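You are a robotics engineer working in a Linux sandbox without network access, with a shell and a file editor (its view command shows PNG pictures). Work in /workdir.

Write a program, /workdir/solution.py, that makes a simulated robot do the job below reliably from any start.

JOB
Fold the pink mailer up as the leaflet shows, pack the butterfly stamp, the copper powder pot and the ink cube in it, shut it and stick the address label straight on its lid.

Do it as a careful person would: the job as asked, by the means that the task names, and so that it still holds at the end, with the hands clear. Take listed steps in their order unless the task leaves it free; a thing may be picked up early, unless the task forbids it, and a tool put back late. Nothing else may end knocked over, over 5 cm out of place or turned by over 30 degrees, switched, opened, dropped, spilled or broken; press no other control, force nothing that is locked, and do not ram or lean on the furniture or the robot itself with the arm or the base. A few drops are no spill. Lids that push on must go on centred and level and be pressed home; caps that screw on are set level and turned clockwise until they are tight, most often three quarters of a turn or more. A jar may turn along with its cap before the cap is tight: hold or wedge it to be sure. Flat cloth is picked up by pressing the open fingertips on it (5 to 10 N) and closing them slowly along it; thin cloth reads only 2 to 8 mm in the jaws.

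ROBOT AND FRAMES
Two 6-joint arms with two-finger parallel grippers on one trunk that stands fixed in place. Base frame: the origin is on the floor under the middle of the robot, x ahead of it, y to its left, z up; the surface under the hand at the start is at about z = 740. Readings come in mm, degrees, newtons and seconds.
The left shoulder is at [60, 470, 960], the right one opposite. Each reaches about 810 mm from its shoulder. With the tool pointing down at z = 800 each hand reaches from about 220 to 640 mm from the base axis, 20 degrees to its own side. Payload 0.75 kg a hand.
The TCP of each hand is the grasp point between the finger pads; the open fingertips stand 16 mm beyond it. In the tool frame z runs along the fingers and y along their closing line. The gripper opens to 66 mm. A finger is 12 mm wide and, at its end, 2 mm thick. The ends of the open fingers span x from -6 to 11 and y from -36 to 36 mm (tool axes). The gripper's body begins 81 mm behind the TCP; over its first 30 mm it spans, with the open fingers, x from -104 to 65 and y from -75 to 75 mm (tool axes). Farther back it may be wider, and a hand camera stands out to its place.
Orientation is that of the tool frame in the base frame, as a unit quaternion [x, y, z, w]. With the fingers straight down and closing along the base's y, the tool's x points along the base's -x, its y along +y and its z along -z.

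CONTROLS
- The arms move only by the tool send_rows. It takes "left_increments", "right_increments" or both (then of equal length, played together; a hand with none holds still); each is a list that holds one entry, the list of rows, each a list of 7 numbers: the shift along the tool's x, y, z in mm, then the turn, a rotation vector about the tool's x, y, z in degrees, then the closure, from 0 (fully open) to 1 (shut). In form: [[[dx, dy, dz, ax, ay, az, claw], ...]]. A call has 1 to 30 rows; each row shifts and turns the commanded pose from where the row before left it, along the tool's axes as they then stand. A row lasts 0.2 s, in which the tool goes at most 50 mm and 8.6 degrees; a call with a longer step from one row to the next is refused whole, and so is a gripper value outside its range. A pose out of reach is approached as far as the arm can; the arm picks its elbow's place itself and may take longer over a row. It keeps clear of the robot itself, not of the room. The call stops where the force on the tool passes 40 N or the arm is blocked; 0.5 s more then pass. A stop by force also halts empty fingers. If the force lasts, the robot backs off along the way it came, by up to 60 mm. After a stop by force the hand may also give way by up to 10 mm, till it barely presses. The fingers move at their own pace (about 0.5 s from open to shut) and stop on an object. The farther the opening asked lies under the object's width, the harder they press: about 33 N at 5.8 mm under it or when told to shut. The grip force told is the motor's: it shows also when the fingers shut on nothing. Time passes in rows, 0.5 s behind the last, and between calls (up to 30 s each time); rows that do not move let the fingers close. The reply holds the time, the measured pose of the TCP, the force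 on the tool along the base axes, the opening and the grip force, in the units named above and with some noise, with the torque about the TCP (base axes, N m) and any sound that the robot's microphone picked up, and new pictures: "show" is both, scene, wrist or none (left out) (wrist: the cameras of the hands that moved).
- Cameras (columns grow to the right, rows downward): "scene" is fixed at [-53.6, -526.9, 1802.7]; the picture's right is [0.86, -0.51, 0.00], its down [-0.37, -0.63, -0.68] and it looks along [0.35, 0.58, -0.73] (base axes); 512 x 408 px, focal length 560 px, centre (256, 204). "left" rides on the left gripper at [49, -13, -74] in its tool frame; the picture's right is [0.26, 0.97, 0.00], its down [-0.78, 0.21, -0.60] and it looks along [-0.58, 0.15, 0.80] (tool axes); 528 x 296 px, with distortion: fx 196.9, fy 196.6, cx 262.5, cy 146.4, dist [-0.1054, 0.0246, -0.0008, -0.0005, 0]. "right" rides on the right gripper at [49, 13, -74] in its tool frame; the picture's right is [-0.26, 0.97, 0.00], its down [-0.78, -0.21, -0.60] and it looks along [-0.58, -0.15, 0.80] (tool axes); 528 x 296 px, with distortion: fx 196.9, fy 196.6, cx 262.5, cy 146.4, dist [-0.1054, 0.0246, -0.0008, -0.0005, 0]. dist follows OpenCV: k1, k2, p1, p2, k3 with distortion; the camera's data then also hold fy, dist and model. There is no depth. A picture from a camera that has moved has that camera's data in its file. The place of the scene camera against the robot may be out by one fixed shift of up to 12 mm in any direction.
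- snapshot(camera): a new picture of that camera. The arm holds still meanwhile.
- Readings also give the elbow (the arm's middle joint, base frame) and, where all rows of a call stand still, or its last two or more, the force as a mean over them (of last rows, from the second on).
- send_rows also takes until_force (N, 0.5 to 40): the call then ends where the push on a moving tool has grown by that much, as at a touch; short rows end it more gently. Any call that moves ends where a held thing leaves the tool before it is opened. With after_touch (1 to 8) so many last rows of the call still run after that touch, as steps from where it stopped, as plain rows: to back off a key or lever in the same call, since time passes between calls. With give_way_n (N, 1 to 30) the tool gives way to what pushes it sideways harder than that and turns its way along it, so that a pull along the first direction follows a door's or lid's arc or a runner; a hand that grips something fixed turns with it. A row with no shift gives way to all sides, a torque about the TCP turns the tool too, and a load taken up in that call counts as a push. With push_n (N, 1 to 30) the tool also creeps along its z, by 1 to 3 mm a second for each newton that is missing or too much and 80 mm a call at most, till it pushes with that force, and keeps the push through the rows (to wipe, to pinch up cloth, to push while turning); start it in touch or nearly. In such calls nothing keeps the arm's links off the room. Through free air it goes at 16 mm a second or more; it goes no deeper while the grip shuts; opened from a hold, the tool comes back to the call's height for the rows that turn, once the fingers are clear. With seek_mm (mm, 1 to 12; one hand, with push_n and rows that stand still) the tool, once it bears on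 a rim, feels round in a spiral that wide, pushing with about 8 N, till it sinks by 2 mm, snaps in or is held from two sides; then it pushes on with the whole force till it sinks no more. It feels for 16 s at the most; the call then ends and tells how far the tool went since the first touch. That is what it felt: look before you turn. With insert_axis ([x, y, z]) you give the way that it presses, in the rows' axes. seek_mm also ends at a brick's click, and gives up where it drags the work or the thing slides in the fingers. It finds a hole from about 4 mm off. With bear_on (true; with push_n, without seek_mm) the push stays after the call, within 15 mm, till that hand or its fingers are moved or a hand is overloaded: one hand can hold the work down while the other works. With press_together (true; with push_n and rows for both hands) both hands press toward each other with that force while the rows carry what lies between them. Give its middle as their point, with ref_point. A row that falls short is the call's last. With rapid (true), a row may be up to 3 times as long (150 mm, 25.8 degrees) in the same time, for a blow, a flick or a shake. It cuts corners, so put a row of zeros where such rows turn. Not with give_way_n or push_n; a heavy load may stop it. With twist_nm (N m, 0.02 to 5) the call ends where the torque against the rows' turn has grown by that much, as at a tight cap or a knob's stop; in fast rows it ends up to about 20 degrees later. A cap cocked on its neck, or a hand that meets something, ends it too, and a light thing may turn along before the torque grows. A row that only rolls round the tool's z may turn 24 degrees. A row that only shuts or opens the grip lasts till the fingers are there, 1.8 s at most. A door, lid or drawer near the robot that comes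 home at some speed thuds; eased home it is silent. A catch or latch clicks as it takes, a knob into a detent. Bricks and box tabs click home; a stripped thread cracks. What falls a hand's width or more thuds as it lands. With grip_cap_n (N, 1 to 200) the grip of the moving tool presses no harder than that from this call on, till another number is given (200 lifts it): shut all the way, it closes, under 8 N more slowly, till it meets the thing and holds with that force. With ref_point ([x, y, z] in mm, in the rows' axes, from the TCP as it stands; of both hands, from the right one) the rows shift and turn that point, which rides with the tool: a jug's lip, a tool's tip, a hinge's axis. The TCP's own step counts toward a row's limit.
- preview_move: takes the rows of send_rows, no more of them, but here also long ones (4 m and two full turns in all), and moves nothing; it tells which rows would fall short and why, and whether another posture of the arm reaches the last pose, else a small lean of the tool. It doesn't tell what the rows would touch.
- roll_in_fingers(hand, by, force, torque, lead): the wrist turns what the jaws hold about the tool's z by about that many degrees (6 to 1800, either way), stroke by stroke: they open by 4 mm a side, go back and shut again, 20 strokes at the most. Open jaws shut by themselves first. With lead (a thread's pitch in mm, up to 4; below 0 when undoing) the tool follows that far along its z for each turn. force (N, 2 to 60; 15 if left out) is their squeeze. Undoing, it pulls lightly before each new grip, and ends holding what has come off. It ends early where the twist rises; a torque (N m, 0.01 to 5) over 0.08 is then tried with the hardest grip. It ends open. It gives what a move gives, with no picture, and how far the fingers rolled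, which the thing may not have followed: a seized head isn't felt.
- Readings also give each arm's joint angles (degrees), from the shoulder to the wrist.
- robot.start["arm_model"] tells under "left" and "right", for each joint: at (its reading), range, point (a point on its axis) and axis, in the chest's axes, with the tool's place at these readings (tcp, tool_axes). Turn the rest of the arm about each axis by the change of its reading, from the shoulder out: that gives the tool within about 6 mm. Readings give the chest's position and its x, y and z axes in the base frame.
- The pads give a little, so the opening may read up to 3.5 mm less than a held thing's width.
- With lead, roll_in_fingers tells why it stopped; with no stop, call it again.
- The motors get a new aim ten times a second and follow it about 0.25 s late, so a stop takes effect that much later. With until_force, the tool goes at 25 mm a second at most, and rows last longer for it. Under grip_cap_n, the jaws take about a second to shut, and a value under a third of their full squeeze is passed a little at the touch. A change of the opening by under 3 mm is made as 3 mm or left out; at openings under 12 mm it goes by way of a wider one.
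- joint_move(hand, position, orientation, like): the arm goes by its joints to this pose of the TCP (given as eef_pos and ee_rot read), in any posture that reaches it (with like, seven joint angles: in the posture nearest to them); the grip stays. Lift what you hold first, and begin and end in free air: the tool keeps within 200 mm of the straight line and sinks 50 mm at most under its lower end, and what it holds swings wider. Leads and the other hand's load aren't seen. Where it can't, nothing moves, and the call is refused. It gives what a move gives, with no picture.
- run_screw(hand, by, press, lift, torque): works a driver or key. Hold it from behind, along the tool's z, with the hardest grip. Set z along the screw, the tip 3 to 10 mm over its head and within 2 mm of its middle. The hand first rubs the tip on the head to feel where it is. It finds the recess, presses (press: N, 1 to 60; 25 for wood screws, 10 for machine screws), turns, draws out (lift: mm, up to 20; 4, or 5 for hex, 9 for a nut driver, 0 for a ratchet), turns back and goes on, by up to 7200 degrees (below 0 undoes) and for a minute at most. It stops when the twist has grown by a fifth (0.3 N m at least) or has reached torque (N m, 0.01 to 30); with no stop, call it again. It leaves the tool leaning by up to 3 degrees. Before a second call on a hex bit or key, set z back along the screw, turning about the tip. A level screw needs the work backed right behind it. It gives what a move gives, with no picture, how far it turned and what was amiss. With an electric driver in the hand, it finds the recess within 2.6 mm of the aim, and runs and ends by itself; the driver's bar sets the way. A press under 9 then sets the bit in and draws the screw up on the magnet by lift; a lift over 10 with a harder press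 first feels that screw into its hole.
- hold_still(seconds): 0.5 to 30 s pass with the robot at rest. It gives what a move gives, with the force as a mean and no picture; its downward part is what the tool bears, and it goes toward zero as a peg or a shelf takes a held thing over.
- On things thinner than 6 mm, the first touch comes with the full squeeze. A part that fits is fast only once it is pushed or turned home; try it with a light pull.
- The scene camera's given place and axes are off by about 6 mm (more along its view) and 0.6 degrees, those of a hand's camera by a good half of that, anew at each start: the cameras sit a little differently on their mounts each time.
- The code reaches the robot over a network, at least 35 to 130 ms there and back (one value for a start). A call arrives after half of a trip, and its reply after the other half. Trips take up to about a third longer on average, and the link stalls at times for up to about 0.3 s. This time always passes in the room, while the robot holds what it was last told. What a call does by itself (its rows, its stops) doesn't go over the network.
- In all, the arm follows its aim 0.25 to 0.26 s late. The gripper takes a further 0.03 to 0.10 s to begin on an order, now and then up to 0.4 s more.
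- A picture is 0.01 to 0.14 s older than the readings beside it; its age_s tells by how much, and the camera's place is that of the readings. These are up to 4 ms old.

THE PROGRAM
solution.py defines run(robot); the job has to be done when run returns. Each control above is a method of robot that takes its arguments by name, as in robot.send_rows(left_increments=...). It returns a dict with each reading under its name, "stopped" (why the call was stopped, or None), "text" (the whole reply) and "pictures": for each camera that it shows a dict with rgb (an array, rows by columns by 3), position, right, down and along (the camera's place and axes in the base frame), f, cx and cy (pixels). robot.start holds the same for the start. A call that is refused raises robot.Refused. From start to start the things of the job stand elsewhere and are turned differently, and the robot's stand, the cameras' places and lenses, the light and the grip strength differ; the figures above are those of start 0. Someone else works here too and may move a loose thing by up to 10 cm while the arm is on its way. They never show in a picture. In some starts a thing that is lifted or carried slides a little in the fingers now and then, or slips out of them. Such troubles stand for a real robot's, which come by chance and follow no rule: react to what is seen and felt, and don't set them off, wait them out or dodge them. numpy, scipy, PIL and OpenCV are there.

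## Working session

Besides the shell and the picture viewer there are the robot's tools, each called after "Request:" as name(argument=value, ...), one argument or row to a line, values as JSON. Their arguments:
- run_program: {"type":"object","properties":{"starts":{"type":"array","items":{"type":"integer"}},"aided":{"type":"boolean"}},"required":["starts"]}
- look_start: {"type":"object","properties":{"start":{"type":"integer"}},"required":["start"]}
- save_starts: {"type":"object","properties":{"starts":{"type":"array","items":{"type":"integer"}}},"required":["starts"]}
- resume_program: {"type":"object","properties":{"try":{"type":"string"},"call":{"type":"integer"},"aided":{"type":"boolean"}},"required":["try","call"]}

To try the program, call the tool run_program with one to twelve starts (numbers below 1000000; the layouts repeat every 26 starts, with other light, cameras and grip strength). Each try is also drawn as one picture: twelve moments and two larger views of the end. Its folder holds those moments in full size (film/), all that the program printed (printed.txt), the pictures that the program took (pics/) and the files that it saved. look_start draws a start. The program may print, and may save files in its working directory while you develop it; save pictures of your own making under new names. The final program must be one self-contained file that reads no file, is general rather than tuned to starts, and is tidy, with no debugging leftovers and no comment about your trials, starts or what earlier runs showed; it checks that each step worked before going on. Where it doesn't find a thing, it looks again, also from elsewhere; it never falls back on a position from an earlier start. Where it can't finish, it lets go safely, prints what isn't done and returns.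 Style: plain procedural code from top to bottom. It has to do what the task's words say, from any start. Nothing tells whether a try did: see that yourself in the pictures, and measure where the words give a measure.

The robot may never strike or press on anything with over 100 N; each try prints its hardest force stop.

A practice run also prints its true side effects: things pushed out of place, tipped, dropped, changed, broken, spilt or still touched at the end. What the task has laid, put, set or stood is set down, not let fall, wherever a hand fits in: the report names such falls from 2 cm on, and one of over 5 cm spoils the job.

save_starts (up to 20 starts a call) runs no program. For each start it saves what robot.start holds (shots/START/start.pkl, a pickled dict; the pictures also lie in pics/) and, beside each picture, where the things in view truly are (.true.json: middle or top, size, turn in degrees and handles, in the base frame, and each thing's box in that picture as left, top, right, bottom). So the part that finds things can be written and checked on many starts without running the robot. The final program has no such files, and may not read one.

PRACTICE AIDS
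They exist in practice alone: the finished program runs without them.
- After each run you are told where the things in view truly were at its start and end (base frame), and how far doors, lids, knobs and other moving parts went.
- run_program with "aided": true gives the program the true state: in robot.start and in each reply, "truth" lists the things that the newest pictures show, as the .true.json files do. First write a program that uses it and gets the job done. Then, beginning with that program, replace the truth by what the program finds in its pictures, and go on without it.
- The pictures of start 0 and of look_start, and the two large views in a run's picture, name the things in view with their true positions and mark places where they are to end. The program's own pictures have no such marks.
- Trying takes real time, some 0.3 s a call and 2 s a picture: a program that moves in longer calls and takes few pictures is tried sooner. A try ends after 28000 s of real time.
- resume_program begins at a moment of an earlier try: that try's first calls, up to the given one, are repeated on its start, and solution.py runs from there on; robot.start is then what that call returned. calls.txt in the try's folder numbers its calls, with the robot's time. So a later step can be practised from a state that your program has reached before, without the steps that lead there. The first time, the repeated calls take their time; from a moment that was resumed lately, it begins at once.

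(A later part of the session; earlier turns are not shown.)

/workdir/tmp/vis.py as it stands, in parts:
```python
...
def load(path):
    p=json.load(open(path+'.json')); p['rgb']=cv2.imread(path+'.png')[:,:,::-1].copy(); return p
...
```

```bash
cd /workdir && grep -n "^def " dev/lib.py && sed -n '/^def at(/,/^def calibrate/p' dev/lib.py | head -5; sed -n '/^def park/,$p' dev/lib.py
```

```text
19:def rotv(v):
31:def logr(R):
35:def Rx(a):
39:def Ry(a):
43:def Rz(a):
47:def unit(v):
52:def square(M):
57:def fk(arm, q, full=False):
69:def ik(arm, p, R, q):
82:def friction(arm, q):
88:def take(reply):
99:def setup(robot):
118:def where(h, point=TIP):
123:def aimed(h, point=TIP):
128:def hand_axes(az, tilt, roll=0.0):
137:def toe(R, width=66.0):
142:def key(p, R, width=None, push=(0, 0, 0), finger=0):
149:def sample(h, keys, step, turn):
176:def wind_up(arm, q, push):
182:def goals_for(h, path):
198:def rows_to(h, p, R, claw):
207:def play(paths, free=False, show='none', **options):
243:def glide(h, keys, step=5.0, turn=5.0, **options):
247:def other(h):
251:def posture(h, p, R):
265:def travel(h, goal, **options):
281:def settle(h, goal, tolerance=1.5, tries=2):
294:def descend(h, goal, height=110.0):
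300:def rise(h, height=110.0):
305:def grip(h, width, **options):
318:def edge_points(poly, step):
333:def cam_pose(pic):
337:def project(pic, q):
348:def rays(pic, uv):
361:def dark_mask(rgb):
366:def pink_mask(rgb):
375:def pink_edge(rgb):
395:def view(h):
404:def camera(pic, zero=None, mount=None):
412:def on_blank(pic, c, C, place):
419:def fit_camera(pic, place):
437:def calibrate(pics, place):
472:def at(u, v, z=0.0):
477:def lean(az, tilt, roll=0.0):
482:def stretch(h, tip, R):
487:def park(h):
491:def survey(place):
511:def hand_balls(h, width):
519:def make_panels():
547:def panel_frames(fold, place):
def at(u, v, z=0.0):
    place = S['place']
    return np.array([place[0], place[1], TABLE]) + Rz(place[2]) @ [u, v, z]


def park(h):
    travel(h, key([300, -SIDE[h] * 400, 950.0], hand_axes(SIDE[h] * 20, 0)))


def survey(place):
    pics = []
    for h in HANDS:
        park(h)
    o = np.array([place[0], place[1], TABLE]) + Rz(place[2]) @ [0, 60, 0]
    for h in HANDS:
        s = SIDE[h]
        for back, height, az, tilt, roll in ((120, 130, 45, 20, 45), (60, 150, 55, 15, 0), (110, 100, 70, 35, -60),
                                             (40, 120, 55, 30, -130), (20, 130, 50, 35, 60), (60, 130, 55, 25, 110)):
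            d = unit((o - S[h]['point'][1]) * [1, 1, 0])
            base = np.degrees(np.arctan2(d[1], d[0]))
            p = o - back * d + height * UP
            while stretch(h, p, hand_axes(base + s * (az - 55), tilt)) > 560:
                p, tilt = p - 4 * d, tilt + 1
            travel(h, key(p, hand_axes(base + s * (az - 55), tilt, s * roll), 66), show='wrist')
            pics.append(view(h))
        park(h)
    return pics


def hand_balls(h, width):
    """The hand as balls (x, y, z, radius) in the tool's frame."""
    w, c = width / 2, 13 * SIDE[h]
    fingers = [(x, k * (w + y), z, r) for k in (-1, 1) for x, y, z, r in ((3, 7, -10, 10), (2, 11, -38, 16), (0, 10, -65, 20))]
    return np.array(fingers + [(0, -54, -102, 23), (0, 54, -102, 23), (0, -25, -104, 28), (0, 25, -104, 28), (-78, 0, -112, 30),
                               (-45, 0, -135, 25), (50, c, -80, 16), (30, c, -100, 14), (0, 0, -140, 38), (0, 0, -190, 36)], float)


def make_panels():
    """Each panel: its parent, a point on its crease, the direction it lies in, and its outline on the flat blank."""
    def both(half):
        return half + [(-u, v) for u, v in half[::-1]]
    ear = [(84.8, 53.4), (129.6, 54.4), (133.2, 58.6), (133.2, 87.2), (108.5, 101.5), (84.8, 103.3)]
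    panels = {
        'base': (None, (0, 0), (0, 1), both([(88.2, -51.5), (88.2, 51.5)])),
        'front': ('base', (0, -51.5), (0, -1), both([(84.8, -51.5), (86, -105.3), (11, -105.3), (9.5, -99.6), (5.5, -95.6), (1, -94.1)])),
        'back': ('base', (0, 51.5), (0, 1), both([(84.8, 51.5), (86, 105.0)])),
        'lid': ('back', (0, 104.6), (0, 1), both([(78.6, 104.6), (78.2, 205.4)])),
        'tuck': ('lid', (0, 204.7), (0, 1), both([(73.2, 204.7), (73.1, 231), (71.6, 238.2), (68, 244.6), (62.2, 249.6), (54, 252.7)]))}
    for h, s in SIDE.items():
        for name, parent, crease, outline in (
                ('front ear', 'front', 84.8, [(u, -v) for u, v in ear]),
                ('back ear', 'back', 84.8, ear),
                ('outer', 'base', 88.2, [(88.2, -53.2), (142.2, -53.2), (142.2, 53.2), (88.2, 53.2)]),
                ('top', h + ' outer', 141.25, [(141.25, -49.5), (148.1, -49.2), (148.1, 49.2), (141.25, 49.5)]),
                ('inner', h + ' top', 148.1, [(148.1, -49.2), (200.3, -46.2), (200.3, -9.2), (203.1, -7.2), (203.1, 7.2),
                                              (200.3, 9.2), (200.3, 46.2), (148.1, 49.2)]),
                ('wing', 'lid', 76.8, [(76.8, 106.3), (88, 109.7), (97.5, 116.4), (105.7, 124.9), (113.9, 136.4), (121.8, 150.1),
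                                       (121.8, 183.7), (76.8, 199.4)])):
            panels[h + ' ' + name] = (parent, (s * crease, 0), (s, 0), [(s * u, v) for u, v in outline])
    return panels


PANELS = make_panels()


def panel_frames(fold, place):
    """For each panel the turn and shift that take its flat (u, v, 0) to the base frame."""
    frames = {}
    for name, (parent, crease, out, _) in PANELS.items():
        if parent is None:
            frames[name] = Rz(place[2]), np.array([place[0], place[1], TABLE + CARD / 2])
        else:
            R, t = frames[parent]
            Q = rotv(np.radians(fold.get(name, 0.0)) * np.array([out[1], -out[0], 0]))
            c = np.array([crease[0], crease[1], 0])
            frames[name] = R @ Q, t + R @ (c - Q @ c)
    return frames
```

```bash
cd /workdir && sed -n 470,492p dev/lib.py; python3 - <<'E'
import json
for s in (5,):
    d=json.load(open(f'shots/{s}/pics/000_scene.true.json'))
    for t in d['things']: print(t)
E
cat tmp/top2.py tmp/log.py tmp/mp.py; cat dev/e12.py | grep -n "def s_cal" -A12 | head -30; grep -ln "survey(" dev/e*.py
```

```text
def at(u, v, z=0.0):
    place = S['place']
    return np.array([place[0], place[1], TABLE]) + Rz(place[2]) @ [u, v, z]


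def lean(az, tilt, roll=0.0):
    """Hand axes with the azimuth counted from the box's u."""
    return hand_axes(S['place'][2] + az, tilt, roll)


def stretch(h, tip, R):
    """How far the wrist lies from the shoulder."""
    return np.linalg.norm(tip - 216 * R[:, 2] - S[h]['point'][1])


def park(h):
    travel(h, key([300, -SIDE[h] * 400, 950.0], hand_axes(SIDE[h] * 20, 0)))


def survey(place):
    pics = []
{'name': 'pink mailer', 'centre': [389.0, 17.0, 741.0], 'size': [176.0, 103.0, 3.0], 'yaw': -90.0, 'tilt': 0, 'foot_top_z': [740.0, 743.0], 'box': [223, 218, 289, 286]}
{'name': 'butterfly stamp', 'centre': [602.0, 315.0, 752.0], 'size': [50.0, 40.0, 24.0], 'yaw': -46.0, 'tilt': 0, 'foot_top_z': [740.0, 764.0], 'box': [294, 145, 317, 163]}
{'name': 'pink mailer inside', 'top': [393.0, 17.0, 743.0], 'size': [132.0, 76.0], 'yaw': -90.0}
{'name': 'copper powder pot', 'centre': [434.0, 269.0, 758.0], 'size': [44.0, 44.0, 36.0], 'yaw': 44.0, 'tilt': 0, 'foot_top_z': [740.0, 776.0], 'box': [240, 161, 257, 182]}
{'name': 'ink cube', 'centre': [339.0, 267.0, 750.0], 'size': [36.0, 36.0, 21.0], 'yaw': 86.0, 'tilt': 0, 'foot_top_z': [740.0, 761.0], 'box': [205, 172, 221, 188]}
{'name': 'address label', 'centre': [443.0, -284.0, 815.0], 'size': [70.0, 90.0, 0.0], 'yaw': -119.0, 'tilt': 0, 'foot_top_z': [814.0, 816.0], 'box': [300, 324, 361, 375]}
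{'name': 'pink mailer left inner wall', 'centre': [388.0, 190.0, 741.0], 'handles': [[388.0, 209.0, 741.0]], 'moves': 'turns', 'axis': [1.0, 0.01, 0.0], 'pivot': [388.0, 165.0, 741.0], 'now': 0.0, 'shut_open': [90.0, 0.0], 'box': [217, 189, 259, 208]}
{'name': 'pink mailer left wall top', 'centre': [388.0, 161.0, 741.0], 'moves': 'turns', 'axis': [1.0, 0.01, 0.0], 'pivot': [388.0, 158.0, 741.0], 'now': -0.0, 'shut_open': [90.0, 0.0], 'box': [220, 202, 260, 210]}
{'name': 'pink mailer left outer wall', 'centre': [388.0, 132.0, 741.0], 'moves': 'turns', 'axis': [1.0, 0.01, 0.0], 'pivot': [388.0, 105.0, 741.0], 'now': -0.0, 'shut_open': [90.0, 0.0], 'box': [219, 203, 267, 226]}
{'name': 'pink mailer left back ear', 'centre': [465.0, 124.0, 741.0], 'handles': [[461.0, 141.0, 741.0]], 'moves': 'turns', 'axis': [1.0, 0.01, 0.0], 'pivot': [467.0, 102.0, 741.0], 'now': 0.0, 'shut_open': [90.0, 0.0], 'box': [264, 204, 288, 219]}
{'name': 'pink mailer left front ear', 'centre': [312.0, 123.0, 741.0], 'handles': [[315.0, 141.0, 741.0]], 'moves': 'turns', 'axis': [1.0, 0.01, 0.0], 'pivot': [310.0, 101.0, 741.0], 'now': -0.0, 'shut_open': [90.0, 0.0], 'box': [201, 214, 222, 231]}
{'name': 'pink mailer front wall', 'centre': [311.0, 16.0, 741.0], 'moves': 'turns', 'axis': [-0.01, 1.0, 0.0], 'pivot': [337.0, 16.0, 741.0], 'now': 0.0, 'shut_open': [90.0, 0.0], 'box': [201, 227, 240, 291]}
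{'name': 'pink mailer right front ear', 'centre': [313.0, -91.0, 741.0], 'handles': [[317.0, -108.0, 741.0]], 'moves': 'turns', 'axis': [-1.0, -0.01, 0.0], 'pivot': [311.0, -69.0, 741.0], 'now': -0.0, 'shut_open': [90.0, 0.0], 'box': [215, 285, 243, 308]}
{'name': 'pink mailer left lid wing', 'centre': [543.0, 114.0, 741.0], 'handles': [[554.0, 131.0, 741.0]], 'moves': 'turns', 'axis': [1.0, 0.01, 0.0], 'pivot': [541.0, 95.0, 741.0], 'now': 0.0, 'shut_open': [90.0, 0.0], 'box': [291, 200, 327, 217]}
{'name': 'pink mailer right outer wall', 'centre': [390.0, -98.0, 741.0], 'moves': 'turns', 'axis': [-1.0, -0.01, 0.0], 'pivot': [390.0, -72.0, 741.0], 'now': -0.0, 'shut_open': [90.0, 0.0], 'box': [240, 276, 298, 308]}
{'name': 'pink mailer right wall top', 'centre': [390.0, -128.0, 741.0], 'moves': 'turns', 'axis': [-1.0, -0.01, 0.0], 'pivot': [390.0, -125.0, 741.0], 'now': -0.0, 'shut_open': [90.0, 0.0], 'box': [248, 297, 297, 310]}
import pickle, sys, numpy as np, cv2
G={}; exec(open('/workdir/dev/lib.py').read(),G)
tiles=[]
for s in range(26):
    st=pickle.load(open(f'/workdir/shots/{s}/start.pkl','rb')); p=st['pictures']['scene']
    c,C=G['cam_pose'](p)
    X,Y=np.meshgrid(np.arange(800,100,-3.5),np.arange(600,-500,-3.5),indexing='ij')
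    P=np.stack([X,Y,np.full_like(X,740.)],-1)
    uv=G['project'](p,(P-c)@C).astype(np.float32)
    im=cv2.remap(p['rgb'],uv[...,0],uv[...,1],cv2.INTER_LINEAR)
    for x,col in ((180,(0,0,255)),(300,(0,255,0)),(600,(0,255,0)),(640,(255,0,0))):
        r=int((800-x)/3.5); im[r,::4]=col
    im[::4,int(600/3.5)]=(0,255,255)
    cv2.putText(im,str(s),(4,16),0,0.6,(255,255,0),2); tiles.append(im)
tiles+= [tiles[0]*0]*4
cv2.imwrite('/workdir/tmp/m.png',np.vstack([np.hstack(tiles[i:i+5]) for i in range(0,30,5)])[...,::-1])
import pickle,sys,numpy as np
np.set_printoptions(precision=0,suppress=True,linewidth=200)
f=open(f'/workdir/runs/{sys.argv[1]}/log.pkl','rb'); a,b=int(sys.argv[2]),int(sys.argv[3]); hs=sys.argv[4:] or ['left','right']
def s(v): return '%4.0f %4.0f %4.0f'%tuple(v)
while True:
    try: r=pickle.load(f)
    except EOFError: break
    if a<=r['n']<=b: print(r['n'],*['| %s tip %s off %s push %s F %s w %2.0f'%(h[0],s(r[h]['tip']),s(r[h]['off']),s(r[h]['push']),s(r[h]['F']),r[h]['w']) for h in hs])
import sys, glob, numpy as np, cv2
# usage: mp.py out cols scale files...
out,cols,sc=sys.argv[1],int(sys.argv[2]),float(sys.argv[3])
ims=[]
for f in sys.argv[4:]:
    im=cv2.imread(f); im=cv2.resize(im,None,fx=sc,fy=sc,interpolation=cv2.INTER_CUBIC if sc>1 else cv2.INTER_AREA)
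    cv2.putText(im,f.split('/')[-1][:-4],(4,16),0,0.55,(0,255,255),2); ims.append(im)
H=max(i.shape[0] for i in ims);W=max(i.shape[1] for i in ims)
ims=[cv2.copyMakeBorder(i,0,H-i.shape[0],0,W-i.shape[1],0) for i in ims]
while len(ims)%cols: ims.append(np.zeros_like(ims[0]))
cv2.imwrite(out,np.vstack([np.hstack(ims[i:i+cols]) for i in range(0,len(ims),cols)]))
dev/e3.py
```

View /workdir/tmp/layouts.png

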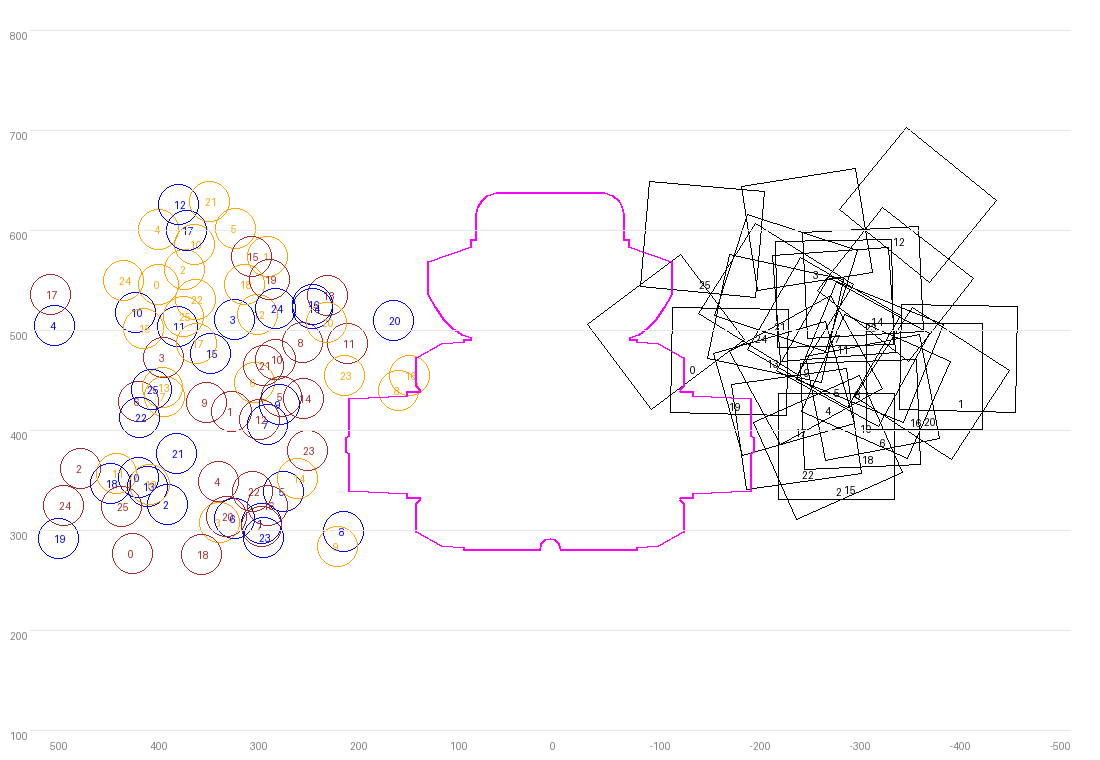

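View /workdir/start0/pics/000_scene.png

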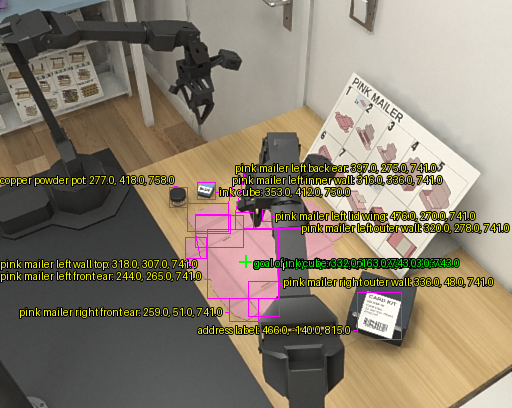

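```bash
cd /workdir && python3 - <<'E'
import json, glob
for s in range(26):
    T={}
    for f in glob.glob(f'shots/{s}/pics/*.true.json'):
        for t in json.load(open(f))['things']: T[t['name']]=t
    def g(n):
        t=T.get(n)
        return '%4d %4d %4d'%(t['centre'][0],t['centre'][1],t['yaw']) if t else '   -    -    -'
    print('%2d'%s, 'M',g('pink mailer'),' | S',g('butterfly stamp'),' | P',g('copper powder pot'),' | C',g('ink cube'),' | L',g('address label'), [n for n in T if not n.startswith('pink') and n not in('butterfly stamp','copper powder pot','ink cube','address label')])
E
python3 tmp/top2.py
```

```text
 0 M  328  163  -86  | S  546  392   32  | P  277  418  -10  | C  353  412  131  | L  466 -140  -53 []
 1 M  357  -11  -63  | S  574  283   64  | P  419  319 -157  | C  307  289   61  | L  432 -408  -91 []
 2 M  354  160 -115  | S  561  366 -155  | P  362  470   43  | C  326  383   35  | L  344 -286  -90 []
 3 M  334   90 -117  | S  308  331    8  | P  473  387 -101  | C  511  316 -158  | L  561 -263  -81 []
 4 M  389   39  -69  | S  601  392   26  | P  349  332  -75  | C  505  496   10  | L  425 -275  -61 []
 5 M  389   17  -90  | S  602  315  -46  | P  434  269   44  | C  339  267   86  | L  443 -284 -119 []
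 6 M  362  -18  -76  | S  448  296 -160  | P  429  412 -177  | C  312  316 -143  | L  393 -330  -79 []
 7 M  360   17  120  | S  434  386  -65  | P  304  289   84  | C  406  283   16  | L  497 -285  -89 []
 8 M  292  -75  -89  | S  440  152  -25  | P  488  248    5  | C  299  207 -150  | L  441 -305 -112 []
 9 M  362   10 -125  | S  284  213  -16  | P  428  344   57  | C  426  271   23  | L  463 -254 -120 []
10 M  316  -63  -88  | S  586  356  -90  | P  471  275  -93  | C  518  415   48  | L  407 -310 -114 []
11 M  346   -3  -83  | S  357  434  -20  | P  487  203   89  | C  504  373  -10  | L  486 -287  -86 []
12 M  393  -30  -83  | S  516  293  -97  | P  411  291  -75  | C  626  372   13  | L  594 -343 -129 []
13 M  365   93 -110  | S  443  388 -125  | P  535  223   39  | C  344  403 -111  | L  472 -217 -102 []
14 M  333  -14  -76  | S  352  253   50  | P  432  247  -67  | C  522  238  -45  | L  514 -321 -128 []
15 M  421   45   79  | S  502  407  -88  | P  574  299  -32  | C  477  340  164  | L  346 -294  -66 []
16 M  285  -89  -92  | S  455  141 -155  | P  325  283   96  | C  526  238  178  | L  413 -360 -123 []
17 M  403  100  -71  | S  487  354  -22  | P  536  500  -21  | C  600  364  102  | L  403 -245  -74 []
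18 M  341   54  -76  | S  546  306   96  | P  276  349   39  | C  347  440  133  | L  376 -312  -88 []
19 M  303  123 -113  | S  346  401  148  | P  551  281 -150  | C  292  492  126  | L  429 -179  -91 []
20 M  323    1 -108  | S  508  224   14  | P  314  324  -38  | C  510  157 -155  | L  414 -374  -90 []
21 M  343   31  -78  | S  629  341   94  | P  465  287  -36  | C  377  374   95  | L  509 -224 -108 []
22 M  332   89 -122  | S  531  355   36  | P  339  298 -120  | C  413  411  118  | L  361 -252  -82 []
23 M  332  -33 -118  | S  455  206   76  | P  380  243   -6  | C  293  287  -74  | L  508 -315  -87 []
24 M  360   85 -100  | S  550  427   30  | P  325  487   79  | C  522  275 -141  | L  497 -205 -122 []
25 M  395  111  -91  | S  514  367    3  | P  324  429  -89  | C  441  399   68  | L  551 -149  -95 []
```

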